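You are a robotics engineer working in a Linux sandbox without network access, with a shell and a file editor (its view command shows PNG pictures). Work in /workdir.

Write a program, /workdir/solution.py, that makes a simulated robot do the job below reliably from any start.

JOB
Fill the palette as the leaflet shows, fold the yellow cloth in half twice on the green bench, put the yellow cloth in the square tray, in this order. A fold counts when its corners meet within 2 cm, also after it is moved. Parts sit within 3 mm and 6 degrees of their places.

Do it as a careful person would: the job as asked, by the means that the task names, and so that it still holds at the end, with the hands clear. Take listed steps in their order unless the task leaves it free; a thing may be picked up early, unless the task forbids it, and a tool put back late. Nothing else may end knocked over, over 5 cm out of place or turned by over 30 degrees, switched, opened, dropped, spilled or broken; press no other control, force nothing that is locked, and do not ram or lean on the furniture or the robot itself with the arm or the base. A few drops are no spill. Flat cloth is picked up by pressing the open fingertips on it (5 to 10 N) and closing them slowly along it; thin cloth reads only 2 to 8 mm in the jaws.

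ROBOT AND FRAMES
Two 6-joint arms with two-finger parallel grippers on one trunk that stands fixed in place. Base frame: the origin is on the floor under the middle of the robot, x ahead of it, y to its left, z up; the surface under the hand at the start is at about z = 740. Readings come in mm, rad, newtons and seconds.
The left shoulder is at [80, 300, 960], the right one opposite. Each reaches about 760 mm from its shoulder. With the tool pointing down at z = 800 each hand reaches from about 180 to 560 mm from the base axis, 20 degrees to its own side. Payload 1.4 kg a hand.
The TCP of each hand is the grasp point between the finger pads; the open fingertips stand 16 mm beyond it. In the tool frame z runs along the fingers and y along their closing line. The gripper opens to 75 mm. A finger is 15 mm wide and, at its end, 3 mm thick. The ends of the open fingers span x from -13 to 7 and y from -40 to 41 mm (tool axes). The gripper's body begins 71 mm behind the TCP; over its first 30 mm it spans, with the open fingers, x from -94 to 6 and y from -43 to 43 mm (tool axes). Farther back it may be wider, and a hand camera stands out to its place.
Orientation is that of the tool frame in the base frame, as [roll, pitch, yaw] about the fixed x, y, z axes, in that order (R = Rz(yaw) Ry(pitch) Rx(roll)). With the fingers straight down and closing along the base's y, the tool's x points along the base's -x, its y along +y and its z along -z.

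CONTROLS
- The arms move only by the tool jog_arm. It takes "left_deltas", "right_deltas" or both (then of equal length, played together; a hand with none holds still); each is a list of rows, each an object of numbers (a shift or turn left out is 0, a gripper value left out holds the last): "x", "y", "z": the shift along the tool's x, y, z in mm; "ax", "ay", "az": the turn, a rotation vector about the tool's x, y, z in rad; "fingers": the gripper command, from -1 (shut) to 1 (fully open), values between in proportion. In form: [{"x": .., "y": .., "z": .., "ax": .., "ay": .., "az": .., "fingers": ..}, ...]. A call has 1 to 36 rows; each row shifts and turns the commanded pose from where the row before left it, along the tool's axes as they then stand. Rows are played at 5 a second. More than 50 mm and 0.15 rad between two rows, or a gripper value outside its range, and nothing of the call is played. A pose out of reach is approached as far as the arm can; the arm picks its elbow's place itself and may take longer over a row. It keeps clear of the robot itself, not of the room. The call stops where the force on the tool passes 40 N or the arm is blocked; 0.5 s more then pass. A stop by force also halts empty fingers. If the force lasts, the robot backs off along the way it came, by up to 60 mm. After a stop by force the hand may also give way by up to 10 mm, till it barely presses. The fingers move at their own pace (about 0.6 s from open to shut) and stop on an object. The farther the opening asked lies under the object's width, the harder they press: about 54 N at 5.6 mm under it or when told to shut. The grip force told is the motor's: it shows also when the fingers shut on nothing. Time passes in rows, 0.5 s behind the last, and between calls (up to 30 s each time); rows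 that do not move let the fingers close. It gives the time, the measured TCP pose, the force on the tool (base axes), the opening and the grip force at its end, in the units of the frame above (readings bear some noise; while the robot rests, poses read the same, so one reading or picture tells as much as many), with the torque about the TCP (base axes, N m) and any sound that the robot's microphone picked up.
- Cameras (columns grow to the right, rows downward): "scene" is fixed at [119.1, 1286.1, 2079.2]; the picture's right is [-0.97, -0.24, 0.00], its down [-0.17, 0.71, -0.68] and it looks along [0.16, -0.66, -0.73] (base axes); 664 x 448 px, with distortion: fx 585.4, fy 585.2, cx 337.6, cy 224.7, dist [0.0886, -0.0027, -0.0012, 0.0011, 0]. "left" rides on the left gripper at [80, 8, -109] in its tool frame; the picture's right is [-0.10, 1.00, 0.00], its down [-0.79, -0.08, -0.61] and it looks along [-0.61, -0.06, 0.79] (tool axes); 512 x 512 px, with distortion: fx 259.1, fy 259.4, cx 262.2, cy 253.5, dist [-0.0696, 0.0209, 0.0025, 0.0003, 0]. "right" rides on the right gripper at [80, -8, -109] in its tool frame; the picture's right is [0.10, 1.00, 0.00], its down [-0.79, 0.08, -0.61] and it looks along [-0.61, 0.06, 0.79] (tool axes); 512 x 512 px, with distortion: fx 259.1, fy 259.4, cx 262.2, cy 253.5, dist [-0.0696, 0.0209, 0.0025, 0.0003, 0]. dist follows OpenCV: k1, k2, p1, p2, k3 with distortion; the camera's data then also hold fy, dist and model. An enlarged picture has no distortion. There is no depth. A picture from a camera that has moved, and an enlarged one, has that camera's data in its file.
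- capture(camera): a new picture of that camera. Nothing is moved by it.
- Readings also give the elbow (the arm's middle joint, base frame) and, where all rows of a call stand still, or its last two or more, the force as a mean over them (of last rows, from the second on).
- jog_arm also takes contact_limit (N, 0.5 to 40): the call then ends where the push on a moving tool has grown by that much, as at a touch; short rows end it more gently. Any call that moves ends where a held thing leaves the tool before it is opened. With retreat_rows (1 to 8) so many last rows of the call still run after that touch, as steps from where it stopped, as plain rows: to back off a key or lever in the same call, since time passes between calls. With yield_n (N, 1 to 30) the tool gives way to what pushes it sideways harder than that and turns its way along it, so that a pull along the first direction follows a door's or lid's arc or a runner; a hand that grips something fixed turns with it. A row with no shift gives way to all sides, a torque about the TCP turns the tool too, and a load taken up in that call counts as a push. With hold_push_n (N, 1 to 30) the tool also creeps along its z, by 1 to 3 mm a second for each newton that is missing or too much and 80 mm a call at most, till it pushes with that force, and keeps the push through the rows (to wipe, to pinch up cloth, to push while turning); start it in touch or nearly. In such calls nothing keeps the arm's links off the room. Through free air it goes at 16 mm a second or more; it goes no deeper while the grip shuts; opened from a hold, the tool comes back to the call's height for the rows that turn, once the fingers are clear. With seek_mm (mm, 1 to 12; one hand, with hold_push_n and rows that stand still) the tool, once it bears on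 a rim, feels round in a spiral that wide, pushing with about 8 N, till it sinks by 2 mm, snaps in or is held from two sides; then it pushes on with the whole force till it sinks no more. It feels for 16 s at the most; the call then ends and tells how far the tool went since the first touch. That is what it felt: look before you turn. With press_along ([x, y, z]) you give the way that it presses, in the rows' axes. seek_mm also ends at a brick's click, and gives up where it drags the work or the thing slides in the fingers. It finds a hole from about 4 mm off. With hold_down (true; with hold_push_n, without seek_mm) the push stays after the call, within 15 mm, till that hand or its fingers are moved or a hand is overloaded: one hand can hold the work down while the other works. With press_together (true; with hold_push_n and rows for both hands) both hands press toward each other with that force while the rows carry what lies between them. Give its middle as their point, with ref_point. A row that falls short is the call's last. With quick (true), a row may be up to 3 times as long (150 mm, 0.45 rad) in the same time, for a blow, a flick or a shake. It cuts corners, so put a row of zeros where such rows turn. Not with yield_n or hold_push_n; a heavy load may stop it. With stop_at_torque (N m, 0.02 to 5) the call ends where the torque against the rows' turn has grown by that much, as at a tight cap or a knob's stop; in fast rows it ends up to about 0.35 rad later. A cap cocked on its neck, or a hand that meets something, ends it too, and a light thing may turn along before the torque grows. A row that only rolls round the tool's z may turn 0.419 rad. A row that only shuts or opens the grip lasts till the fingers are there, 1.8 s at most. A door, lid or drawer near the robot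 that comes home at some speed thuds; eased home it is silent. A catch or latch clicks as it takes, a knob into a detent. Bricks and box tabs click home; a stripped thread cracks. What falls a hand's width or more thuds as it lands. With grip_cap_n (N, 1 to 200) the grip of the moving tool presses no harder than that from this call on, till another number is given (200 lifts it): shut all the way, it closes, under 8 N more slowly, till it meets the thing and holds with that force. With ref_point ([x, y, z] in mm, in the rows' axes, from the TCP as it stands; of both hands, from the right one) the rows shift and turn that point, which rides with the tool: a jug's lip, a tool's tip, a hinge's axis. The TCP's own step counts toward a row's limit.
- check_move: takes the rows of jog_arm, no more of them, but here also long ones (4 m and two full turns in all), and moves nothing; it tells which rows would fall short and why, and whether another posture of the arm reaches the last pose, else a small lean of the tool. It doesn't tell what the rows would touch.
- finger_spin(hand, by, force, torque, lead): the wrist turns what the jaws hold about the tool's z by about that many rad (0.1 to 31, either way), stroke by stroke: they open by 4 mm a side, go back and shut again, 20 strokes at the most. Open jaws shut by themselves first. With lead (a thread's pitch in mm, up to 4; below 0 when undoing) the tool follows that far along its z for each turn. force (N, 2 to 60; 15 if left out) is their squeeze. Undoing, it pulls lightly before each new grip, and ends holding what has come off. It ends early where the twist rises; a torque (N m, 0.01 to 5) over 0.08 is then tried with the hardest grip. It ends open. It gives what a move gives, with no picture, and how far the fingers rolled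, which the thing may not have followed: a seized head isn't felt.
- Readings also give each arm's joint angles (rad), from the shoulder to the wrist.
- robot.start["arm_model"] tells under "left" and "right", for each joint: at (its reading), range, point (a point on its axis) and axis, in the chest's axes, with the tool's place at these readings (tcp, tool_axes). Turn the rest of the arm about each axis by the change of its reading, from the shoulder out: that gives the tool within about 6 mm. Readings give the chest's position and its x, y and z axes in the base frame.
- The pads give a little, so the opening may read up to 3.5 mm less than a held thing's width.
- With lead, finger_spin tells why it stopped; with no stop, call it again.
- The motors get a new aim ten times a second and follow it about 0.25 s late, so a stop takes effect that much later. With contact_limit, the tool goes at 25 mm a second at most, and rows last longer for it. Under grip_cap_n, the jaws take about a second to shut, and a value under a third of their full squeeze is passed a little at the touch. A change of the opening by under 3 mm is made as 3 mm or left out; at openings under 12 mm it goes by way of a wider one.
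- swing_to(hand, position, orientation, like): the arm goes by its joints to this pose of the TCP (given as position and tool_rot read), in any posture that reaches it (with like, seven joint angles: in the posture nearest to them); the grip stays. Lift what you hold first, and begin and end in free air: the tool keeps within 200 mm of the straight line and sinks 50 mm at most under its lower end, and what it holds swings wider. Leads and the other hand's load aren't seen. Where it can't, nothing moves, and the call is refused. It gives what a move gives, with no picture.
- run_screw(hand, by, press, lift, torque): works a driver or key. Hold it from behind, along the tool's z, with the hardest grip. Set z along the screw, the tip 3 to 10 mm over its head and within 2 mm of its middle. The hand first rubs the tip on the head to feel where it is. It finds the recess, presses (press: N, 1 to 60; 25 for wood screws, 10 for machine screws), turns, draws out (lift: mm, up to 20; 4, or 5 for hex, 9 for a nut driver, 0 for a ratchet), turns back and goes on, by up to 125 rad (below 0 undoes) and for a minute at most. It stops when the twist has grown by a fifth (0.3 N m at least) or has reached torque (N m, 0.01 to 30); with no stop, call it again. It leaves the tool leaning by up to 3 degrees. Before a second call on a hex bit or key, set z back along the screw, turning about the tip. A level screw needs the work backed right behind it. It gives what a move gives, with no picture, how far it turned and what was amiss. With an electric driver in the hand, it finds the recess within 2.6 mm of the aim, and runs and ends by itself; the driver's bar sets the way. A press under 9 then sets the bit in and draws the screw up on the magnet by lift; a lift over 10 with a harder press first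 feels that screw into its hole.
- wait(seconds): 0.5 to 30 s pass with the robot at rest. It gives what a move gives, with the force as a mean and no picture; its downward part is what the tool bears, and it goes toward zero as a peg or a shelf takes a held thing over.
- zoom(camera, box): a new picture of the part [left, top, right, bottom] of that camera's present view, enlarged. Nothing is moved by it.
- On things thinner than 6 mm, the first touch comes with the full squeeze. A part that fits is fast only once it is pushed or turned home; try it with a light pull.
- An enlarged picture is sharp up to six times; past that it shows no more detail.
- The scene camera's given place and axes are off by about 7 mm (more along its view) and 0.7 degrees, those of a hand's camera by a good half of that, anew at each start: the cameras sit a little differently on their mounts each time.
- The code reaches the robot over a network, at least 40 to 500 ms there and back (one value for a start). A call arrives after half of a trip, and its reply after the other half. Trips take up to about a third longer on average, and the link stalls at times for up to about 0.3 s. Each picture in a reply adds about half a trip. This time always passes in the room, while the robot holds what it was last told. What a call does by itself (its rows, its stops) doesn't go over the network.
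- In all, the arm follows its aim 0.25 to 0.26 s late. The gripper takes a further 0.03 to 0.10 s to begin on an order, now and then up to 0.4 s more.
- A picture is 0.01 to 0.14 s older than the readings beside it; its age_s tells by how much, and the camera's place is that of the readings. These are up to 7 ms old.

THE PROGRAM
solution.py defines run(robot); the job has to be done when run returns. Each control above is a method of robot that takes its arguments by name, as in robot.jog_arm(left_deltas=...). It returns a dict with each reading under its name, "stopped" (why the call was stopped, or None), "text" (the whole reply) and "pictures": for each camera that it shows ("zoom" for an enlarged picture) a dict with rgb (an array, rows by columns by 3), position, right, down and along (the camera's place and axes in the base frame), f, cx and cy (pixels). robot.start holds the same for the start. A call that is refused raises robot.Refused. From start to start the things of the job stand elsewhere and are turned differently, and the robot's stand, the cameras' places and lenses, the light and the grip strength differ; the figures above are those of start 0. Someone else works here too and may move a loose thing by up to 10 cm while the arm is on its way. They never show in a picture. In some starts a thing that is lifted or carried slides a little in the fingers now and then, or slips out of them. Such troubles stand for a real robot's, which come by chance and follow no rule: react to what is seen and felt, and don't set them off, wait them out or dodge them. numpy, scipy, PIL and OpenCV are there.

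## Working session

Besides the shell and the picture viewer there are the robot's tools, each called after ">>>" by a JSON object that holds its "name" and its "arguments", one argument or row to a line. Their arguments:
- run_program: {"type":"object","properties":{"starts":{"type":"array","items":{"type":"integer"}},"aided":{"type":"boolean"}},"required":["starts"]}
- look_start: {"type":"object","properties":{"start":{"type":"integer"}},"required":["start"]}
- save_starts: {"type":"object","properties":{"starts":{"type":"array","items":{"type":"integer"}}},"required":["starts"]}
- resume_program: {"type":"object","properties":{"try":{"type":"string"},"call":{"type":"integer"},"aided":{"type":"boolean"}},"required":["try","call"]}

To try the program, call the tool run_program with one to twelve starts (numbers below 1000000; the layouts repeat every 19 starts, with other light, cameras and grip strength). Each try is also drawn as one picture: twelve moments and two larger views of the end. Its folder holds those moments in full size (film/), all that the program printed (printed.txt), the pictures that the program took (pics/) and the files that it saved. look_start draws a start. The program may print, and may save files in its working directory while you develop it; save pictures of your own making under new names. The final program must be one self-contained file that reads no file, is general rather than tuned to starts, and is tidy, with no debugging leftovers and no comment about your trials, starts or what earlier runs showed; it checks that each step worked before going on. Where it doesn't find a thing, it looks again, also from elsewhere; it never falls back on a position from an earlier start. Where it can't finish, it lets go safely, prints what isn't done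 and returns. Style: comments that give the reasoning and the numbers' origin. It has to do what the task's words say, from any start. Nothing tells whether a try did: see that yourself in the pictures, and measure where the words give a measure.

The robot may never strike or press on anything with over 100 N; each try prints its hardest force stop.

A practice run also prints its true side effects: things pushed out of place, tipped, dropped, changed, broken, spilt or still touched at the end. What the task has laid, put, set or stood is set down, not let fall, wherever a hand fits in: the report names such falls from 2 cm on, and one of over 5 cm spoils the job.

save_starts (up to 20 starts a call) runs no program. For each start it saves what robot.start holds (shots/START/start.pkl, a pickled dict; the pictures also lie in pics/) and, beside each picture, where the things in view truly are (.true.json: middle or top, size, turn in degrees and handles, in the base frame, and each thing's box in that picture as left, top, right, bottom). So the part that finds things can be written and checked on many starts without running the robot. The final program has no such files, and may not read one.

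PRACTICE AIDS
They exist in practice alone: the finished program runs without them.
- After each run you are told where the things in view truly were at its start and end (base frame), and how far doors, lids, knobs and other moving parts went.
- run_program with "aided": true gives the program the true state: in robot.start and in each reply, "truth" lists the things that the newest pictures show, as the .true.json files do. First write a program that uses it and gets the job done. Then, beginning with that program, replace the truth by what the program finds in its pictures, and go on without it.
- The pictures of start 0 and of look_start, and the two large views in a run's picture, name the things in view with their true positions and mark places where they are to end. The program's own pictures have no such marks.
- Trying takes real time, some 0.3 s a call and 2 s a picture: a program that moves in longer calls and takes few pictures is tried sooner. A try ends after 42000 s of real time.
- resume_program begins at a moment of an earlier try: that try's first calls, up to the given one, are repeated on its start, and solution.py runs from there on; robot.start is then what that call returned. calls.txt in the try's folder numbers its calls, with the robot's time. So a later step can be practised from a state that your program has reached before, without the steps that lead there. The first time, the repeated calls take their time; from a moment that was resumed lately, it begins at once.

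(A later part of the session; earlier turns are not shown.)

>>> {"name": "run_program", "arguments": {
  "starts": [0,2,6,9,19,21,25,28,38,40,47,7],
  "aided": true
}}

```text
start 0: the program ran to its end; ended at 315 s after 227 calls; force stops 0; side effects: quay tray was pushed out of place; quay cloth is still touched; picture: runs/035_start0/film.png
truly, at the start (base frame, mm): china palette middle [254.0, 324.0, 748.0], turned -87.0 degrees; yellow paint pan middle [501.0, 333.0, 749.0], turned 176.0 degrees; orange paint pan middle [309.0, 170.0, 749.0], turned 100.0 degrees; red paint pan middle [450.0, 298.0, 758.0], turned 0.0 degrees; purple paint pan middle [443.0, 368.0, 758.0], turned 105.0 degrees; blue paint pan middle [463.0, 200.0, 755.0], turned -171.0 degrees; green paint pan middle [395.0, 299.0, 758.0], turned 86.0 degrees; brown paint pan middle [467.0, 443.0, 758.0], turned 19.0 degrees; black paint pan middle [366.0, 158.0, 749.0], turned -22.0 degrees; yellow cloth middle [393.0, 13.0, 759.0], its own corners [[321.0, 6.0, 741.0], [405.0, -57.0, 741.0], [456.0, -59.0, 741.0], [457.0, 156.0, 741.0]], 27% lying open; green bench top [550.0, 250.0, 740.0], turned -90.0 degrees; square tray top [305.0, -291.0, 745.0], turned -82.0 degrees; pan board middle [415.0, 330.0, 744.0], turned -90.0 degrees; square tray middle [305.0, -291.0, 755.0], turned -82.0 degrees
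truly, at the end (base frame, mm): china palette middle [254.0, 324.0, 748.0], turned -87.0 degrees; yellow paint pan middle [501.0, 333.0, 749.0], turned 176.0 degrees; orange paint pan middle [274.0, 383.0, 765.0], turned 91.0 degrees; red paint pan middle [450.0, 298.0, 758.0], turned 0.0 degrees; purple paint pan middle [443.0, 368.0, 758.0], turned 105.0 degrees; blue paint pan middle [279.0, 343.0, 765.0], turned -93.0 degrees; green paint pan middle [395.0, 299.0, 758.0], turned 86.0 degrees; brown paint pan middle [467.0, 443.0, 758.0], turned 19.0 degrees; black paint pan middle [284.0, 301.0, 765.0], turned 94.0 degrees; yellow cloth middle [418.0, 24.0, 767.0], its own corners [[350.0, 166.0, 824.0], [359.0, -99.0, 827.0], [368.0, -141.0, 744.0], [360.0, 171.0, 747.0]], 42% lying open; green bench top [550.0, 250.0, 740.0], turned -90.0 degrees; pan board middle [415.0, 330.0, 744.0], turned -90.0 degrees; square tray middle [365.0, -311.0, 755.0], turned -90.0 degrees; palette leaflet middle [728.0, 270.0, 873.0], turned -108.0 degrees
EXC KeyboardInterrupt('watchdog time') [('main', 2410), ('spread_and_fold', 2370), ('fold_once', 2071), ('lay_hem', 2056), ('sight_hem', 2030), ('look', 2247), ('look', 332), ('rest', 252), ('wait', 243), ('g', 2237)]
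real 3350 315.0

start 2: the program ran to its end; ended at 294 s after 195 calls; force stops 0; side effects: quay tray was pushed out of place; quay cloth is still touched; picture: runs/035_start2/film.png
truly, at the start (base frame, mm): china palette middle [308.0, 375.0, 748.0], turned -95.0 degrees; yellow paint pan middle [577.0, 383.0, 749.0], turned 132.0 degrees; orange paint pan middle [397.0, 215.0, 749.0], turned -163.0 degrees; red paint pan middle [500.0, 348.0, 758.0], turned 0.0 degrees; purple paint pan middle [479.0, 419.0, 758.0], turned -91.0 degrees; blue paint pan middle [472.0, 226.0, 749.0], turned -121.0 degrees; green paint pan middle [441.0, 356.0, 758.0], turned 65.0 degrees; brown paint pan middle [548.0, 498.0, 754.0], turned 169.0 degrees; black paint pan middle [314.0, 205.0, 749.0], turned 27.0 degrees; yellow cloth middle [431.0, 45.0, 760.0], its own corners [[369.0, 46.0, 741.0], [443.0, -25.0, 741.0], [477.0, -25.0, 741.0], [461.0, 190.0, 741.0]], 28% lying open; green bench top [600.0, 300.0, 740.0], turned -90.0 degrees; square tray top [325.0, -214.0, 745.0], turned -85.0 degrees; square tray middle [325.0, -214.0, 755.0], turned -85.0 degrees; pan board middle [465.0, 380.0, 744.0], turned -90.0 degrees
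truly, at the end (base frame, mm): china palette middle [308.0, 375.0, 748.0], turned -95.0 degrees; yellow paint pan middle [577.0, 383.0, 749.0], turned 132.0 degrees; red paint pan middle [500.0, 348.0, 758.0], turned 0.0 degrees; purple paint pan middle [479.0, 419.0, 758.0], turned -91.0 degrees; blue paint pan middle [472.0, 226.0, 749.0], turned -121.0 degrees; green paint pan middle [441.0, 356.0, 758.0], turned 65.0 degrees; brown paint pan middle [548.0, 498.0, 754.0], turned 169.0 degrees; black paint pan middle [339.0, 111.0, 749.0], turned -20.0 degrees; yellow cloth middle [320.0, 19.0, 965.0], its own corners [[283.0, 158.0, 1069.0], [283.0, -109.0, 1062.0], [269.0, -139.0, 836.0], [295.0, 169.0, 829.0]], 20% lying open; green bench top [600.0, 300.0, 740.0], turned -90.0 degrees; square tray top [367.0, -311.0, 745.0], turned -90.0 degrees; square tray middle [367.0, -311.0, 755.0], turned -90.0 degrees; pan board middle [465.0, 380.0, 744.0], turned -90.0 degrees
EXC KeyboardInterrupt('watchdog time') [('main', 2410), ('spread_and_fold', 2370), ('fold_once', 2075), ('wait', 243), ('g', 2237)]
real 3357 293.8

start 6: the program ran to its end; ended at 305 s after 206 calls; force stops 0; side effects: quay tray was pushed out of place; quay cloth is still touched; picture: runs/035_start6/film.png
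truly, at the start (base frame, mm): china palette middle [308.0, 319.0, 748.0], turned -83.0 degrees; yellow paint pan middle [583.0, 380.0, 749.0], turned 164.0 degrees; orange paint pan middle [419.0, 216.0, 749.0], turned -5.0 degrees; red paint pan middle [509.0, 373.0, 758.0], turned 118.0 degrees; purple paint pan middle [517.0, 426.0, 758.0], turned -71.0 degrees; blue paint pan middle [560.0, 216.0, 749.0], turned -49.0 degrees; green paint pan middle [430.0, 411.0, 758.0], turned 0.0 degrees; brown paint pan middle [503.0, 499.0, 758.0], turned 125.0 degrees; black paint pan middle [433.0, 314.0, 758.0], turned 170.0 degrees; yellow cloth middle [404.0, 81.0, 760.0], its own corners [[336.0, 107.0, 741.0], [390.0, 15.0, 741.0], [444.0, -7.0, 741.0], [530.0, 174.0, 741.0]], 25% lying open; green bench top [600.0, 300.0, 740.0], turned -90.0 degrees; square tray top [339.0, -134.0, 745.0], turned -94.0 degrees; square tray middle [339.0, -134.0, 755.0], turned -94.0 degrees; pan board middle [465.0, 380.0, 744.0], turned -90.0 degrees
truly, at the end (base frame, mm): china palette middle [308.0, 319.0, 748.0], turned -83.0 degrees; yellow paint pan middle [583.0, 380.0, 749.0], turned 164.0 degrees; orange paint pan middle [419.0, 216.0, 749.0], turned -5.0 degrees; red paint pan middle [509.0, 373.0, 758.0], turned 118.0 degrees; purple paint pan middle [517.0, 426.0, 758.0], turned -71.0 degrees; blue paint pan middle [560.0, 216.0, 749.0], turned -49.0 degrees; green paint pan middle [430.0, 411.0, 758.0], turned 0.0 degrees; brown paint pan middle [503.0, 499.0, 758.0], turned 125.0 degrees; black paint pan middle [433.0, 314.0, 758.0], turned 170.0 degrees; yellow cloth middle [415.0, 26.0, 766.0], its own corners [[356.0, 159.0, 821.0], [358.0, -109.0,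 828.0], [353.0, -133.0, 741.0], [360.0, 179.0, 741.0]], 43% lying open; green bench top [600.0, 300.0, 740.0], turned -90.0 degrees; square tray top [373.0, -310.0, 745.0], turned -90.0 degrees; square tray middle [373.0, -310.0, 755.0], turned -90.0 degrees; pan board middle [465.0, 380.0, 744.0], turned -90.0 degrees
EXC KeyboardInterrupt('watchdog time') [('main', 2410), ('spread_and_fold', 2370), ('fold_once', 2071), ('lay_hem', 2056), ('sight_hem', 2030), ('look', 2247), ('look', 332), ('rest', 252), ('wait', 243), ('g', 2237)]
real 3310 304.8

start 9: the program ran to its end; ended at 309 s after 210 calls; force stops 0; side effects: quay tray was pushed out of place; quay cloth is still touched; picture: runs/035_start9/film.png
truly, at the start (base frame, mm): china palette middle [354.0, 339.0, 748.0], turned -90.0 degrees; yellow paint pan middle [645.0, 393.0, 749.0], turned -19.0 degrees; orange paint pan middle [433.0, 200.0, 749.0], turned -57.0 degrees; red paint pan middle [541.0, 381.0, 758.0], turned -19.0 degrees; purple paint pan middle [480.0, 474.0, 758.0], turned -90.0 degrees; blue paint pan middle [550.0, 285.0, 758.0], turned -90.0 degrees; green paint pan middle [502.0, 204.0, 749.0], turned -137.0 degrees; brown paint pan middle [569.0, 480.0, 758.0], turned -53.0 degrees; black paint pan middle [480.0, 348.0, 758.0], turned -90.0 degrees; yellow cloth middle [432.0, 95.0, 759.0], its own corners [[364.0, 108.0, 741.0], [425.0, 18.0, 741.0], [474.0, 13.0, 741.0], [548.0, 186.0, 743.0]], 24% lying open; green bench top [650.0, 300.0, 740.0], turned -90.0 degrees; square tray top [395.0, -236.0, 745.0], turned -99.0 degrees; pan board middle [515.0, 380.0, 744.0], turned -90.0 degrees; square tray middle [395.0, -236.0, 755.0], turned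 -99.0 degrees
truly, at the end (base frame, mm): china palette middle [354.0, 339.0, 748.0], turned -90.0 degrees; yellow paint pan middle [645.0, 393.0, 749.0], turned -19.0 degrees; orange paint pan middle [380.0, 396.0, 765.0], turned -90.0 degrees; red paint pan middle [541.0, 381.0, 758.0], turned -19.0 degrees; purple paint pan middle [480.0, 474.0, 758.0], turned -90.0 degrees; blue paint pan middle [550.0, 285.0, 758.0], turned -90.0 degrees; green paint pan middle [379.0, 354.0, 765.0], turned -90.0 degrees; brown paint pan middle [569.0, 480.0, 758.0], turned -53.0 degrees; black paint pan middle [480.0, 348.0, 758.0], turned -90.0 degrees; yellow cloth middle [265.0, 21.0, 941.0], its own corners [[223.0, 160.0, 1047.0], [230.0, -99.0, 1047.0], [240.0, -140.0, 808.0], [254.0, 162.0, 801.0]], 20% lying open; green bench top [650.0, 300.0, 740.0], turned -90.0 degrees; square tray top [379.0, -305.0, 745.0], turned -90.0 degrees; square tray middle [379.0, -305.0, 755.0], turned -90.0 degrees
EXC KeyboardInterrupt('watchdog time') [('main', 2410), ('spread_and_fold', 2370), ('fold_once', 2071), ('lay_hem', 2053), ('swing', 2000), ('carry', 1967), ('move_both', 306), ('play', 296), ('send', 262), ('g', 2237)]
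real 3320 309.2

start 19: the program ran to its end; ended at 352 s after 200 calls; force stops 0; side effects: quay tray was pushed out of place; quay cloth is still touched; picture: runs/035_start19/film.png
truly, at the start (base frame, mm): china palette middle [254.0, 324.0, 748.0], turned -87.0 degrees; yellow paint pan middle [501.0, 333.0, 749.0], turned 176.0 degrees; orange paint pan middle [309.0, 170.0, 749.0], turned 100.0 degrees; red paint pan middle [450.0, 298.0, 758.0], turned 0.0 degrees; purple paint pan middle [443.0, 368.0, 758.0], turned 105.0 degrees; blue paint pan middle [463.0, 200.0, 755.0], turned -171.0 degrees; green paint pan middle [395.0, 299.0, 758.0], turned 86.0 degrees; brown paint pan middle [467.0, 443.0, 758.0], turned 19.0 degrees; black paint pan middle [366.0, 158.0, 749.0], turned -22.0 degrees; yellow cloth middle [393.0, 13.0, 759.0], its own corners [[321.0, 6.0, 741.0], [405.0, -57.0, 741.0], [456.0, -59.0, 741.0], [457.0, 156.0, 741.0]], 27% lying open; green bench top [550.0, 250.0, 740.0], turned -90.0 degrees; square tray top [305.0, -291.0, 745.0], turned -82.0 degrees; pan board middle [415.0, 330.0, 744.0], turned -90.0 degrees; square tray middle [305.0, -291.0, 755.0], turned -82.0 degrees
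truly, at the end (base frame, mm): china palette middle [254.0, 324.0, 748.0], turned -87.0 degrees; yellow paint pan middle [501.0, 333.0, 749.0], turned 176.0 degrees; orange paint pan middle [275.0, 385.0, 765.0], turned 89.0 degrees; red paint pan middle [450.0, 298.0, 758.0], turned 0.0 degrees; purple paint pan middle [443.0, 368.0, 758.0], turned 105.0 degrees; blue paint pan middle [274.0, 341.0, 765.0], turned -90.0 degrees; green paint pan middle [395.0, 299.0, 758.0], turned 86.0 degrees; brown paint pan middle [467.0, 443.0, 758.0], turned 19.0 degrees; black paint pan middle [280.0, 296.0, 765.0], turned 90.0 degrees; yellow cloth middle [395.0, 25.0, 746.0], its own corners [[252.0, 164.0, 763.0], [275.0, -133.0, 742.0], [487.0, -127.0, 752.0], [487.0, 137.0, 770.0]], 74% lying open; green bench top [550.0, 250.0, 740.0], turned -90.0 degrees; square tray top [363.0, -313.0, 745.0], turned -90.0 degrees; pan board middle [415.0, 330.0, 744.0], turned -90.0 degrees; square tray middle [363.0, -313.0, 755.0], turned -90.0 degrees; palette leaflet middle [728.0, 270.0, 873.0], turned -108.0 degrees
EXC KeyboardInterrupt('watchdog time') [('main', 2410), ('spread_and_fold', 2365), ('take', 1933), ('catch', 1916), ('play', 296), ('send', 262), ('g', 2237)]
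real 3553 352.3

start 21: the program ran to its end; ended at 320 s after 228 calls; force stops 0; side effects: quay tray was pushed out of place; quay cloth is still touched; picture: runs/035_start21/film.png
truly, at the start (base frame, mm): china palette middle [308.0, 375.0, 748.0], turned -95.0 degrees; yellow paint pan middle [577.0, 383.0, 749.0], turned 132.0 degrees; orange paint pan middle [397.0, 215.0, 749.0], turned -163.0 degrees; red paint pan middle [500.0, 348.0, 758.0], turned 0.0 degrees; purple paint pan middle [479.0, 419.0, 758.0], turned -91.0 degrees; blue paint pan middle [472.0, 226.0, 749.0], turned -121.0 degrees; green paint pan middle [441.0, 356.0, 758.0], turned 65.0 degrees; brown paint pan middle [548.0, 498.0, 754.0], turned 169.0 degrees; black paint pan middle [314.0, 205.0, 749.0], turned 27.0 degrees; yellow cloth middle [431.0, 45.0, 760.0], its own corners [[369.0, 46.0, 741.0], [443.0, -25.0, 741.0], [477.0, -25.0, 741.0], [461.0, 190.0, 741.0]], 28% lying open; green bench top [600.0, 300.0, 740.0], turned -90.0 degrees; square tray top [325.0, -214.0, 745.0], turned -85.0 degrees; pan board middle [465.0, 380.0, 744.0], turned -90.0 degrees; square tray middle [325.0, -214.0, 755.0], turned -85.0 degrees
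truly, at the end (base frame, mm): china palette middle [308.0, 375.0, 748.0], turned -95.0 degrees; yellow paint pan middle [577.0, 383.0, 749.0], turned 132.0 degrees; orange paint pan middle [341.0, 433.0, 765.0], turned -90.0 degrees; red paint pan middle [500.0, 348.0, 758.0], turned 0.0 degrees; purple paint pan middle [479.0, 419.0, 758.0], turned -91.0 degrees; blue paint pan middle [472.0, 226.0, 749.0], turned -121.0 degrees; green paint pan middle [441.0, 356.0, 758.0], turned 65.0 degrees; brown paint pan middle [548.0, 498.0, 754.0], turned 169.0 degrees; black paint pan middle [336.0, 383.0, 765.0], turned 82.0 degrees; yellow cloth middle [532.0, 39.0, 748.0], its own corners [[362.0, -28.0, 741.0], [526.0, -131.0, 741.0], [588.0, 128.0, 741.0], [561.0, 161.0, 741.0]], 51% lying open; green bench top [600.0, 300.0, 740.0], turned -90.0 degrees; square tray top [367.0, -313.0, 745.0], turned -90.0 degrees; pan board middle [465.0, 380.0, 744.0], turned -90.0 degrees; palette leaflet middle [785.0, 270.0, 873.0], turned -69.0 degrees; square tray middle [367.0, -313.0, 755.0], turned -90.0 degrees; painted wood block middle [470.0, -300.0, 563.0], turned -90.0 degrees
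EXC KeyboardInterrupt('watchdog time') [('main', 2410), ('spread_and_fold', 2365), ('take', 1933), ('catch', 1909), ('pinch', 949), ('press', 947), ('send', 262), ('g', 2237)]
real 3302 319.9

start 25: the program ran to its end; ended at 359 s after 236 calls; force stops 0; side effects: quay tray was pushed out of place; quay cloth is still touched; picture: runs/035_start25/film.png
truly, at the start (base frame, mm): china palette middle [308.0, 319.0, 748.0], turned -83.0 degrees; yellow paint pan middle [583.0, 380.0, 749.0], turned 164.0 degrees; orange paint pan middle [419.0, 216.0, 749.0], turned -5.0 degrees; red paint pan middle [509.0, 373.0, 758.0], turned 118.0 degrees; purple paint pan middle [517.0, 426.0, 758.0], turned -71.0 degrees; blue paint pan middle [560.0, 216.0, 749.0], turned -49.0 degrees; green paint pan middle [430.0, 411.0, 758.0], turned 0.0 degrees; brown paint pan middle [503.0, 499.0, 758.0], turned 125.0 degrees; black paint pan middle [433.0, 314.0, 758.0], turned 170.0 degrees; yellow cloth middle [404.0, 81.0, 760.0], its own corners [[336.0, 107.0, 741.0], [390.0, 15.0, 741.0], [444.0, -7.0, 741.0], [530.0, 174.0, 741.0]], 25% lying open; green bench top [600.0, 300.0, 740.0], turned -90.0 degrees; square tray top [339.0, -134.0, 745.0], turned -94.0 degrees; square tray middle [339.0, -134.0, 755.0], turned -94.0 degrees; pan board middle [465.0, 380.0, 744.0], turned -90.0 degrees
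truly, at the end (base frame, mm): china palette middle [308.0, 319.0, 748.0], turned -83.0 degrees; yellow paint pan middle [583.0, 380.0, 749.0], turned 164.0 degrees; orange paint pan middle [419.0, 216.0, 749.0], turned -5.0 degrees; red paint pan middle [509.0, 373.0, 758.0], turned 118.0 degrees; purple paint pan middle [517.0, 426.0, 758.0], turned -71.0 degrees; blue paint pan middle [560.0, 216.0, 749.0], turned -49.0 degrees; green paint pan middle [430.0, 411.0, 758.0], turned 0.0 degrees; brown paint pan middle [503.0, 499.0, 758.0], turned 125.0 degrees; black paint pan middle [433.0, 314.0, 758.0], turned 170.0 degrees; yellow cloth middle [394.0, 17.0, 743.0], its own corners [[256.0, 142.0, 752.0], [230.0, -101.0, 757.0], [539.0, -152.0, 741.0], [554.0, 164.0, 741.0]], 92% lying open; green bench top [600.0, 300.0, 740.0], turned -90.0 degrees; square tray top [367.0, -308.0, 745.0], turned -90.0 degrees; square tray middle [367.0, -308.0, 755.0], turned -90.0 degrees; pan board middle [465.0, 380.0, 744.0], turned -90.0 degrees
EXC KeyboardInterrupt('watchdog time') [('main', 2410), ('spread_and_fold', 2367), ('hang', 1984), ('move_both', 306), ('play', 296), ('send', 262), ('g', 2237)]
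real 3628 359.4

start 28: the program ran to its end; ended at 328 s after 211 calls; force stops 0; side effects: quay tray was pushed out of place; quay cloth is still touched; picture: runs/035_start28/film.png
truly, at the start (base frame, mm): china palette middle [354.0, 339.0, 748.0], turned -90.0 degrees; yellow paint pan middle [645.0, 393.0, 749.0], turned -19.0 degrees; orange paint pan middle [433.0, 200.0, 749.0], turned -57.0 degrees; red paint pan middle [541.0, 381.0, 758.0], turned -19.0 degrees; purple paint pan middle [480.0, 474.0, 758.0], turned -90.0 degrees; blue paint pan middle [550.0, 285.0, 758.0], turned -90.0 degrees; green paint pan middle [502.0, 204.0, 749.0], turned -137.0 degrees; brown paint pan middle [569.0, 480.0, 758.0], turned -53.0 degrees; black paint pan middle [480.0, 348.0, 758.0], turned -90.0 degrees; yellow cloth middle [432.0, 95.0, 759.0], its own corners [[364.0, 108.0, 741.0], [425.0, 18.0, 741.0], [474.0, 13.0, 741.0], [548.0, 186.0, 743.0]], 24% lying open; green bench top [650.0, 300.0, 740.0], turned -90.0 degrees; square tray top [395.0, -236.0, 745.0], turned -99.0 degrees; pan board middle [515.0, 380.0, 744.0], turned -90.0 degrees; square tray middle [395.0, -236.0, 755.0], turned -99.0 degrees
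truly, at the end (base frame, mm): china palette middle [354.0, 339.0, 748.0], turned -90.0 degrees; yellow paint pan middle [645.0, 393.0, 749.0], turned -19.0 degrees; orange paint pan middle [384.0, 397.0, 765.0], turned -90.0 degrees; red paint pan middle [541.0, 381.0, 758.0], turned -19.0 degrees; purple paint pan middle [480.0, 474.0, 758.0], turned -90.0 degrees; blue paint pan middle [550.0, 285.0, 758.0], turned -90.0 degrees; green paint pan middle [380.0, 352.0, 765.0], turned -90.0 degrees; brown paint pan middle [569.0, 480.0, 758.0], turned -53.0 degrees; black paint pan middle [480.0, 348.0, 758.0], turned -90.0 degrees; yellow cloth middle [443.0, 26.0, 804.0], its own corners [[427.0, 165.0, 892.0], [426.0, -103.0, 899.0], [342.0, -130.0, 744.0], [365.0, 174.0, 758.0]], 44% lying open; green bench top [650.0, 300.0, 740.0], turned -90.0 degrees; square tray top [378.0, -304.0, 745.0], turned -91.0 degrees; square tray middle [378.0, -304.0, 755.0], turned -91.0 degrees; pan board middle [515.0, 380.0, 744.0], turned -90.0 degrees; palette leaflet middle [849.0, 354.0, 873.0], turned -90.0 degrees
EXC KeyboardInterrupt('watchdog time') [('main', 2410), ('spread_and_fold', 2370), ('fold_once', 2071), ('lay_hem', 2054), ('carry', 1967), ('move_both', 306), ('play', 296), ('send', 262), ('g', 2237)]
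real 3306 327.7

start 38: the program ran to its end; ended at 412 s after 261 calls; force stops 0; side effects: quay tray was pushed out of place; quay cloth is still touched; picture: runs/035_start38/film.png
truly, at the start (base frame, mm): china palette middle [254.0, 324.0, 748.0], turned -87.0 degrees; yellow paint pan middle [501.0, 333.0, 749.0], turned 176.0 degrees; orange paint pan middle [309.0, 170.0, 749.0], turned 100.0 degrees; red paint pan middle [450.0, 298.0, 758.0], turned 0.0 degrees; purple paint pan middle [443.0, 368.0, 758.0], turned 105.0 degrees; blue paint pan middle [463.0, 200.0, 755.0], turned -171.0 degrees; green paint pan middle [395.0, 299.0, 758.0], turned 86.0 degrees; brown paint pan middle [467.0, 443.0, 758.0], turned 19.0 degrees; black paint pan middle [366.0, 158.0, 749.0], turned -22.0 degrees; yellow cloth middle [393.0, 13.0, 759.0], its own corners [[321.0, 6.0, 741.0], [405.0, -57.0, 741.0], [456.0, -59.0, 741.0], [457.0, 156.0, 741.0]], 27% lying open; green bench top [550.0, 250.0, 740.0], turned -90.0 degrees; square tray top [305.0, -291.0, 745.0], turned -82.0 degrees; pan board middle [415.0, 330.0, 744.0], turned -90.0 degrees; square tray middle [305.0, -291.0, 755.0], turned -82.0 degrees
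truly, at the end (base frame, mm): china palette middle [254.0, 324.0, 748.0], turned -87.0 degrees; yellow paint pan middle [501.0, 333.0, 749.0], turned 176.0 degrees; orange paint pan middle [278.0, 384.0, 765.0], turned 90.0 degrees; red paint pan middle [450.0, 298.0, 758.0], turned 0.0 degrees; purple paint pan middle [443.0, 368.0, 758.0], turned 105.0 degrees; blue paint pan middle [279.0, 343.0, 765.0], turned -91.0 degrees; green paint pan middle [395.0, 299.0, 758.0], turned 86.0 degrees; brown paint pan middle [467.0, 443.0, 758.0], turned 19.0 degrees; black paint pan middle [282.0, 294.0, 765.0], turned 90.0 degrees; yellow cloth middle [382.0, 27.0, 744.0], its own corners [[247.0, 154.0, 743.0], [228.0, -103.0, 741.0], [517.0, -142.0, 743.0], [501.0, 150.0, 740.0]], 85% lying open; green bench top [550.0, 250.0, 740.0], turned -90.0 degrees; square tray top [364.0, -311.0, 745.0], turned -90.0 degrees; pan board middle [415.0, 330.0, 744.0], turned -90.0 degrees; square tray middle [364.0, -311.0, 755.0], turned -90.0 degrees; palette leaflet middle [728.0, 270.0, 873.0], turned -108.0 degrees
EXC KeyboardInterrupt('watchdog time') [('main', 2410), ('spread_and_fold', 2365), ('take', 1933), ('catch', 1909), ('pinch', 942), ('play', 296), ('send', 262), ('g', 2237)]
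real 3580 411.6

start 40: the program ran to its end; ended at 409 s after 269 calls; force stops 0; side effects: quay tray was pushed out of place; quay cloth is still touched; picture: runs/035_start40/film.png
truly, at the start (base frame, mm): china palette middle [308.0, 375.0, 748.0], turned -95.0 degrees; yellow paint pan middle [577.0, 383.0, 749.0], turned 132.0 degrees; orange paint pan middle [397.0, 215.0, 749.0], turned -163.0 degrees; red paint pan middle [500.0, 348.0, 758.0], turned 0.0 degrees; purple paint pan middle [479.0, 419.0, 758.0], turned -91.0 degrees; blue paint pan middle [472.0, 226.0, 749.0], turned -121.0 degrees; green paint pan middle [441.0, 356.0, 758.0], turned 65.0 degrees; brown paint pan middle [548.0, 498.0, 754.0], turned 169.0 degrees; black paint pan middle [314.0, 205.0, 749.0], turned 27.0 degrees; yellow cloth middle [431.0, 45.0, 760.0], its own corners [[369.0, 46.0, 741.0], [443.0, -25.0, 741.0], [477.0, -25.0, 741.0], [461.0, 190.0, 741.0]], 28% lying open; green bench top [600.0, 300.0, 740.0], turned -90.0 degrees; square tray top [325.0, -214.0, 745.0], turned -85.0 degrees; pan board middle [465.0, 380.0, 744.0], turned -90.0 degrees; square tray middle [325.0, -214.0, 755.0], turned -85.0 degrees
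truly, at the end (base frame, mm): china palette middle [308.0, 375.0, 748.0], turned -95.0 degrees; yellow paint pan middle [577.0, 383.0, 749.0], turned 132.0 degrees; orange paint pan middle [338.0, 432.0, 765.0], turned -90.0 degrees; red paint pan middle [500.0, 348.0, 758.0], turned 0.0 degrees; purple paint pan middle [479.0, 419.0, 758.0], turned -91.0 degrees; blue paint pan middle [472.0, 226.0, 749.0], turned -121.0 degrees; green paint pan middle [441.0, 356.0, 758.0], turned 65.0 degrees; brown paint pan middle [548.0, 498.0, 754.0], turned 169.0 degrees; black paint pan middle [331.0, 388.0, 765.0], turned 89.0 degrees; yellow cloth middle [438.0, -24.0, 745.0], its own corners [[292.0, -10.0, 741.0], [537.0, -114.0, 749.0], [596.0, 67.0, 743.0], [325.0, 139.0, 747.0]], 66% lying open; green bench top [600.0, 300.0, 740.0], turned -90.0 degrees; square tray top [361.0, -309.0, 745.0], turned -90.0 degrees; square tray middle [361.0, -309.0, 755.0], turned -90.0 degrees; palette leaflet middle [785.0, 270.0, 873.0], turned -69.0 degrees; pan board middle [465.0, 380.0, 744.0], turned -90.0 degrees
EXC KeyboardInterrupt('watchdog time') [('main', 2410), ('spread_and_fold', 2365), ('take', 1933), ('catch', 1916), ('play', 296), ('send', 262), ('g', 2237)]
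real 3702 409.1

start 47: the program ran to its end; ended at 415 s after 213 calls; force stops 0; side effects: quay tray was pushed out of place; quay cloth is still touched; picture: runs/035_start47/film.png
truly, at the start (base frame, mm): china palette middle [354.0, 339.0, 748.0], turned -90.0 degrees; yellow paint pan middle [645.0, 393.0, 749.0], turned -19.0 degrees; orange paint pan middle [433.0, 200.0, 749.0], turned -57.0 degrees; red paint pan middle [541.0, 381.0, 758.0], turned -19.0 degrees; purple paint pan middle [480.0, 474.0, 758.0], turned -90.0 degrees; blue paint pan middle [550.0, 285.0, 758.0], turned -90.0 degrees; green paint pan middle [502.0, 204.0, 749.0], turned -137.0 degrees; brown paint pan middle [569.0, 480.0, 758.0], turned -53.0 degrees; black paint pan middle [480.0, 348.0, 758.0], turned -90.0 degrees; yellow cloth middle [432.0, 95.0, 759.0], its own corners [[364.0, 108.0, 741.0], [425.0, 18.0, 741.0], [474.0, 13.0, 741.0], [548.0, 186.0, 743.0]], 24% lying open; green bench top [650.0, 300.0, 740.0], turned -90.0 degrees; square tray top [395.0, -236.0, 745.0], turned -99.0 degrees; pan board middle [515.0, 380.0, 744.0], turned -90.0 degrees; square tray middle [395.0, -236.0, 755.0], turned -99.0 degrees
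truly, at the end (base frame, mm): china palette middle [354.0, 339.0, 748.0], turned -90.0 degrees; yellow paint pan middle [645.0, 393.0, 749.0], turned -19.0 degrees; orange paint pan middle [382.0, 398.0, 765.0], turned -90.0 degrees; red paint pan middle [541.0, 381.0, 758.0], turned -19.0 degrees; purple paint pan middle [480.0, 474.0, 758.0], turned -90.0 degrees; blue paint pan middle [550.0, 285.0, 758.0], turned -90.0 degrees; green paint pan middle [381.0, 356.0, 765.0], turned -90.0 degrees; brown paint pan middle [569.0, 480.0, 758.0], turned -53.0 degrees; black paint pan middle [480.0, 348.0, 758.0], turned -90.0 degrees; yellow cloth middle [411.0, 24.0, 764.0], its own corners [[355.0, 158.0, 818.0], [360.0, -95.0, 822.0], [360.0, -144.0, 741.0], [342.0, 161.0, 758.0]], 44% lying open; green bench top [650.0, 300.0, 740.0], turned -90.0 degrees; square tray top [380.0, -305.0, 745.0], turned -90.0 degrees; square tray middle [380.0, -305.0, 755.0], turned -90.0 degrees; pan board middle [515.0, 380.0, 744.0], turned -90.0 degrees
EXC KeyboardInterrupt('watchdog time') [('main', 2410), ('spread_and_fold', 2370), ('fold_once', 2071), ('lay_hem', 2056), ('sight_hem', 2030), ('look', 2247), ('look', 332), ('rest', 252), ('wait', 243), ('g', 2237)]
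real 3669 415.3

start 7: the program ran to its end; ended at 359 s after 204 calls; force stops 0; side effects: quay tray was pushed out of place; quay cloth is still touched; picture: runs/035_start7/film.png
truly, at the start (base frame, mm): china palette middle [255.0, 320.0, 748.0], turned -90.0 degrees; yellow paint pan middle [425.0, 325.0, 758.0], turned -51.0 degrees; orange paint pan middle [317.0, 171.0, 749.0], turned -30.0 degrees; red paint pan middle [441.0, 168.0, 749.0], turned -30.0 degrees; purple paint pan middle [347.0, 429.0, 758.0], turned 177.0 degrees; blue paint pan middle [531.0, 336.0, 749.0], turned 86.0 degrees; green paint pan middle [367.0, 355.0, 758.0], turned 16.0 degrees; brown paint pan middle [484.0, 436.0, 758.0], turned -150.0 degrees; black paint pan middle [384.0, 149.0, 749.0], turned -83.0 degrees; yellow cloth middle [395.0, 17.0, 760.0], its own corners [[338.0, 48.0, 741.0], [375.0, -58.0, 741.0], [427.0, -63.0, 742.0], [515.0, 122.0, 741.0]], 28% lying open; green bench top [550.0, 250.0, 740.0], turned -90.0 degrees; square tray top [301.0, -227.0, 745.0], turned -81.0 degrees; square tray middle [301.0, -227.0, 755.0], turned -81.0 degrees; pan board middle [413.0, 334.0, 744.0], turned -91.0 degrees
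truly, at the end (base frame, mm): china palette middle [255.0, 320.0, 748.0], turned -90.0 degrees; yellow paint pan middle [425.0, 325.0, 758.0], turned -51.0 degrees; orange paint pan middle [282.0, 380.0, 765.0], turned -91.0 degrees; red paint pan middle [278.0, 334.0, 765.0], turned -90.0 degrees; purple paint pan middle [347.0, 429.0, 758.0], turned 177.0 degrees; blue paint pan middle [531.0, 336.0, 749.0], turned 86.0 degrees; green paint pan middle [367.0, 355.0, 758.0], turned 16.0 degrees; brown paint pan middle [484.0, 436.0, 758.0], turned -150.0 degrees; black paint pan middle [284.0, 291.0, 765.0], turned -90.0 degrees; yellow cloth middle [397.0, 27.0, 745.0], its own corners [[255.0, 155.0, 749.0], [254.0, -99.0, 741.0], [509.0, -140.0, 741.0], [551.0, 165.0, 741.0]], 84% lying open; green bench top [550.0, 250.0, 740.0], turned -90.0 degrees; square tray top [359.0, -308.0, 745.0], turned -91.0 degrees; square tray middle [359.0, -308.0, 755.0], turned -91.0 degrees; pan board middle [413.0, 334.0, 744.0], turned -91.0 degrees
EXC KeyboardInterrupt('watchdog time') [('main', 2410), ('spread_and_fold', 2365), ('take', 1933), ('catch', 1916), ('play', 296), ('send', 262), ('g', 2237)]
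real 3405 358.4
```

```bash
cd /workdir; for s in 0 6 9 47; do echo == $s; grep -v "^     \|^room\|cleared" runs/035_start$s/notes.txt | cut -c1-230 | sed -n '9,60p'; done
```

```text
== 0
  hang [[263, 184, 776], [298, -109, 776], [305, -132, 1056], [305, 180, 1048]] d [275 281 295 312 397 424] 0.1 1060.0
  half 149 154
  laid [[269, 195, 742], [273, -113, 741], [532, -131, 776], [534, 181, 772]] d [262 267 308 312 394 420] 0.85 783.0
SEEN [[271, 196, 742], [273, -113, 741], [580, -120, 747], [582, 181, 745]] d [301 307 309 311 427 442] 0.97 752.0
  area 1.01 True [315.8 317.6 315.8 317.6] call 111 log 22 t 146.7
NEAR True
PAIR 0 -1 [(True, 1.0, 0, 2), (True, 1.0, 1, 3)]
  sight left True [272.3 195.9 740. ] [-0.6 -0.4  0. ] true [-1.3  0.1  2. ] log 22
  pinch left slid [ 2.  -7.4  2.9] w 2.1 2.1 lean 0.0 yaw 0 held [ 4.1  0.  -2.7]
  sight right True [ 270.7 -115.3  740. ] [-4.8 15.   0. ] true [-4.7 13.3  1. ] log 23
  pinch right slid [-0.7 10.3 -1.5] w 2.4 2.4 lean 0.0 yaw 0 held [17.4 -2.6 13.1]
  hang [[274, 155, 1069], [266, -94, 1050], [279, -157, 824], [315, 146, 784]] d [235 250 288 308 362 397] 0.21 1079.0
  half 129 134
  back L1 [327, 146, 748] 2-1 [44, 11, 92] | L4 [364, -160, 742] 3-4 [-5, 61, 83] d [103, 103] top 840.0 log 24
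  no hem
  back L1 [326, 150, 748] 2-1 [45, 8, 92] | L4 [356, -158, 741] 3-4 [1, 60, 83] d [103, 102] top 840.0 log 25
   sight left tip [327.8 149.6 741.5] edges [array([330.9, 109.8, 741.5]), array([372.1, 160.4, 741.5])] true [326. 150. 748.] log 25
  no hem
  back L1 [324, 152, 748] 2-1 [48, 5, 92] | L4 [349, -157, 742] 3-4 [10, 58, 83] d [104, 102] top 840.0 log 27
   sight left tip [325.8 151.3 741.5] edges [array([326.8, 110.5, 741.5]), array([369.1, 160.8, 741.5])] true [324. 152. 748.] log 27
  no hem
  laid L1 [540, 145, 746] 2-1 [-259, 11, 46] | L4 [499, -163, 742] 3-4 [-235, 63, 32] d [263, 245] top 792.0 log 29
SEEN [[263, 185, 751], [240, -115, 741], [500, -163, 742], [540, 145, 746]] d [264 280 301 311 397 421] 0.85 766.0
  area 0.88 True [312.5 300.8 312.5 300.8] call 183 log 33 t 244.5
NEAR True
PAIR 0 -1 [(True, 1.0, 0, 11), (True, 1.0, 1, 5)]
  sight left True [263.4 187.8 740. ] [ 2.8 -3.   0. ] true [-0.4 -2.8 11. ] log 33
  pinch left slid [ 0.6 -6.4  2.7] w 2.4 2.4 lean 0.0 yaw -5 held [27.2  4.6 13.7]
  sight right True [ 236.7 -118.8  740. ] [-10.5  14.1   0. ] true [-11.7  12.8   1. ] log 34
  pinch right slid [ 0.6  9.8 -1. ] w 2.4 2.4 lean 0.0 yaw -5 held [18.2 -3.2 10.9]
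  hang [[258, 163, 1046], [266, -95, 1052], [276, -129, 813], [298, 180, 811]] d [239 242 258 310 367 374] 0.18 1077.0
  half 130 134
  back L1 [357, 172, 748] 2-1 [-8, -7, 76] | L4 [372, -140, 743] 3-4 [-14, 41, 87] d [77, 97] top 842.0 log 35
  no hem
  back L1 [366, 176, 748] 2-1 [-17, -10, 76] | L4 [370, -135, 744] 3-4 [-13, 36, 85] d [79, 93] top 841.0 log 36
  no hem
  back L1 [360, 171, 747] 2-1 [-10, -5, 77] | L4 [368, -141, 744] 3-4 [-9, 42, 83] d [78, 93] top 839.0 log 37
== 6
  hang [[301, 184, 772], [357, -104, 771], [337, -125, 1055], [331, 170, 1079]] d [285 293 296 309 413 421] 0.09 1079.0
  half 138 154
  laid [[290, 196, 741], [289, -113, 741], [566, -124, 778], [562, 167, 800]] d [280 280 292 309 395 424] 0.88 800.0
SEEN [[291, 196, 741], [289, -113, 741], [596, -127, 746], [606, 180, 741]] d [307 307 309 315 432 444] 0.99 746.0
  area 1.01 True [314.6 316.8 314.6 316.8] call 95 log 22 t 126.4
NEAR True
PAIR 0 -1 [(True, 1.0, 0, 4), (True, 1.0, 1, 1)]
  sight left True [294.3 196.9 740. ] [-1.2 -1.   0. ] true [-3.3 -0.9  1. ] log 22
  pinch left slid [ 2.7 -6.6  2.6] w 2.2 2.2 lean 0.0 yaw -1 held [18.7  0.8 10.3]
  sight right True [ 290.1 -113.1  740. ] [-7.2 12.   0. ] true [-7.1  9.1  1. ] log 23
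  pinch right slid [-0.5  8.  -1.8] w 2.4 2.4 lean 0.0 yaw -1 held [18.  -2.1 12.2]
  hang [[263, 156, 1054], [261, -96, 1050], [277, -142, 816], [316, 163, 804]] d [239 252 256 308 361 382] 0.2 1077.0
  half 130 134
  back L1 [343, 169, 741] 2-1 [13, -9, 87] | L4 [347, -139, 741] 3-4 [11, 41, 87] d [88, 97] top 840.0 log 24
  no hem
  back L1 [345, 171, 741] 2-1 [11, -12, 86] | L4 [349, -138, 741] 3-4 [9, 40, 86] d [88, 95] top 840.0 log 25
  no hem
  back L1 [347, 173, 741] 2-1 [7, -15, 85] | L4 [343, -136, 741] 3-4 [15, 36, 86] d [87, 94] top 840.0 log 26
  no hem
  laid L1 [566, 168, 741] 2-1 [-296, -11, 34] | L4 [551, -145, 744] 3-4 [-280, 45, 33] d [298, 286] top 790.0 log 27
SEEN [[254, 181, 741], [245, -119, 741], [551, -145, 744], [566, 168, 741]] d [300 307 312 313 431 441] 0.98 754.0
  area 1.02 True [316.3 316.9 316.3 316.9] call 171 log 35 t 244.3
NEAR True
PAIR 0 -1 [(True, 1.0, 0, 5), (True, 1.0, 1, 2)]
  sight left True [258.4 184.  740. ] [-1.2 -2.2  0. ] true [-4.4 -3.   1. ] log 35
  pinch left slid [-0.1 -7.7  2.5] w 2.6 2.4 lean 0.0 yaw -3 held [19.7  1.9 18.7]
  sight right True [ 243.7 -120.6  740. ] [-5.1  9.3  0. ] true [-5.7  6.6  1. ] log 36
  pinch right slid [ 1.4  9.5 -1. ] w 2.4 2.4 lean 0.0 yaw -3 held [ 16.8 -13.5  13.5]
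  hang [[265, 157, 1044], [263, -110, 1050], [297, -142, 814], [289, 168, 807]] d [238 241 267 310 370 379] 0.21 1077.0
  half 131 134
  back L1 [358, 178, 741] 2-1 [-3, -19, 78] | L4 [353, -133, 741] 3-4 [6, 24, 86] d [80, 89] top 841.0 log 37
  no hem
  back L1 [360, 179, 741] 2-1 [-4, -20, 80] | L4 [353, -133, 741] 3-4 [5, 24, 87] d [83, 90] top 842.0 log 38
== 9
  hang [[306, 156, 751], [386, -124, 792], [341, -126, 1054], [338, 172, 1051]] d [266 294 298 302 396 415] 0.1 1073.0
  half 137 154
  laid [[276, 175, 741], [322, -125, 741], [568, -123, 775], [567, 173, 775]] d [248 293 296 304 387 419] 0.81 796.0
SEEN [[277, 176, 741], [322, -125, 741], [566, -127, 744], [589, 174, 741]] d [244 302 304 312 401 419] 0.87 773.0
  area 0.91 True [307.7 319.9 307.7 319.9] call 110 log 22 t 147.8
NEAR True
PAIR 0 -1 [(True, 1.0, 0, 4), (True, 1.0, 1, 1)]
  sight left True [280.5 175.8 740. ] [-1.4 -0.5  0. ] true [-3.5  0.2  1. ] log 22
  pinch left slid [ 1.9 -6.6  3.6] w 2.2 2.2 lean 0.0 yaw 8 held [10.2 -0.6  3.1]
  sight right True [ 322.1 -124.3  740. ] [-4.9  3.6  0. ] true [-4.1  2.3  1. ] log 23
  pinch right slid [0.6 8.  0.8] w 2.5 2.2 lean 0.0 yaw 8 held [19.5 -1.9 16.2]
  hang [[270, 155, 1062], [264, -104, 1047], [279, -135, 817], [324, 161, 808]] d [233 260 260 300 362 380] 0.22 1072.0
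  half 131 134
  back L1 [340, 152, 750] 2-1 [25, 9, 86] | L4 [357, -152, 743] 3-4 [-3, 47, 78] d [90, 91] top 836.0 log 24
  no hem
  back L1 [358, 164, 750] 2-1 [8, -2, 86] | L4 [352, -141, 743] 3-4 [5, 37, 76] d [86, 85] top 836.0 log 25
  no hem
  back L1 [361, 159, 750] 2-1 [3, 2, 84] | L4 [364, -146, 744] 3-4 [-8, 44, 79] d [84, 91] top 838.0 log 26
  no hem
  laid L1 [511, 155, 741] 2-1 [-233, 5, 48] | L4 [492, -142, 743] 3-4 [-221, 38, 28] d [238, 226] top 789.0 log 27
SEEN [[245, 175, 744], [268, -130, 741], [492, -143, 743], [511, 155, 741]] d [224 267 299 306 375 403] 0.79 779.0
  area 0.83 True [320. 286. 320. 286.] call 186 log 35 t 263.2
NEAR True
PAIR 0 -1 [(True, 1.0, 0, 5), (True, 1.0, 1, 3)]
  sight left True [247.2 176.1 740. ] [ 1.2 -0.4  0. ] true [-2.2 -1.1  4. ] log 35
  pinch left slid [ 1.6 -6.8  3.9] w 2.8 2.5 lean 0.0 yaw 4 held [20.4  0.1 15.6]
  sight right True [ 266.  -131.1  740. ] [-7.8 10.2  0. ] true [-7.   9.1  1. ] log 36
  pinch right slid [0.7 8.3 1.3] w 2.8 2.5 lean 0.0 yaw 4 held [17.6 -0.8 14.6]
  hang [[264, 161, 1048], [264, -98, 1051], [291, -141, 810], [314, 164, 803]] d [246 250 259 306 364 385] 0.21 1072.0
  half 132 134
== 47
  hang [[320, 184, 773], [360, -110, 778], [340, -128, 1053], [339, 173, 1056]] d [276 284 297 301 397 420] 0.09 1071.0
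  half 136 154
  laid [[302, 192, 741], [314, -116, 741], [565, -121, 773], [565, 176, 777]] d [253 266 297 308 387 410] 0.83 791.0
SEEN [[303, 192, 741], [314, -116, 741], [621, -115, 750], [549, 166, 763]] d [248 290 307 308 368 442] 0.89 770.0
  area 0.98 True [314. 330. 314. 330.] call 155 log 37 t 301.9
NEAR True
PAIR 0 -1 [(True, 1.0, 0, 3), (True, 1.0, 1, 2)]
  sight left True [305.3 193.3 740. ] [-1.2 -1.   0. ] true [-2.3 -1.3  1. ] log 37
  call 163 jog_arm stopped in row 7 (left hand): the held thing left the tool; the commanded pose is now the measured one [('stopped in row 7 (left hand)', 'the held thing left the tool; the commanded pose is now the measured one'
  pinch left slid [ 2.5 -4.2  3.1] w 0.0 0.0 lean 0.0 yaw 2 held [22.1 42.3 25.7]
  sight left True [304.1 192.3 740. ] [1.2 3.8 0. ] true [-0.1  2.7  1. ] log 38
  pinch left slid [ 2.7 -5.2  2.9] w 2.3 2.1 lean 0.0 yaw 2 held [18.1  9.7 17.8]
  sight right True [ 314.  -114.7  740. ] [-11.   15.8   0. ] true [-11.   13.7   1. ] log 39
  pinch right slid [1.1 4.3 0.2] w 2.9 2.6 lean 0.0 yaw 2 held [16.7 -1.8 17.1]
  hang [[267, 160, 1045], [268, -96, 1050], [283, -133, 812], [310, 170, 809]] d [240 241 256 304 361 375] 0.2 1071.0
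  half 126 134
  back L1 [350, 167, 757] 2-1 [5, -7, 62] | L4 [356, -138, 741] 3-4 [5, 44, 82] d [63, 93] top 838.0 log 40
  no hem
  back L1 [341, 158, 758] 2-1 [14, 1, 61] | L4 [362, -147, 741] 3-4 [-2, 53, 82] d [63, 98] top 838.0 log 41
  no hem
  back L1 [342, 161, 758] 2-1 [13, -3, 60] | L4 [360, -144, 741] 3-4 [0, 50, 81] d [61, 95] top 837.0 log 42
```

```bash
cd /workdir && ls runs/035_start6/film | head -20; cat exp/show.py | head -30; python3 exp/show.py 035 "[24,25,26]" 6 300 0,6,9,47
```

```text
00_0s.png
01_18s.png
02_43s.png
03_60s.png
04_80s.png
05_101s.png
06_121s.png
07_154s.png
08_181s.png
09_214s.png
10_265s.png
11_305s.png
import sys,glob,pickle
sys.path.insert(0,'/workdir/exp'); from sheet import sheet
# show.py RUNNO "ids" cols size [starts]
ims=[];tags=[]
for r in sorted(glob.glob(f'/workdir/runs/{int(sys.argv[1]):03d}_*')):
    if len(sys.argv)>5 and r.split('start')[-1] not in sys.argv[5].split(','): continue
    L=pickle.load(open(r+'/log.pkl','rb')); n=len(L)
    for i in eval(sys.argv[2]):
        if -n<=i<n: ims.append(L[i]['pic']['rgb'][:,:,::-1]); tags.append(f"s{r.split('start')[-1]} {i%n} {L[i]['cam'][0]} {L[i]['tag']}")
sheet(ims,int(sys.argv[3]),int(sys.argv[4]),tags=tags)
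```

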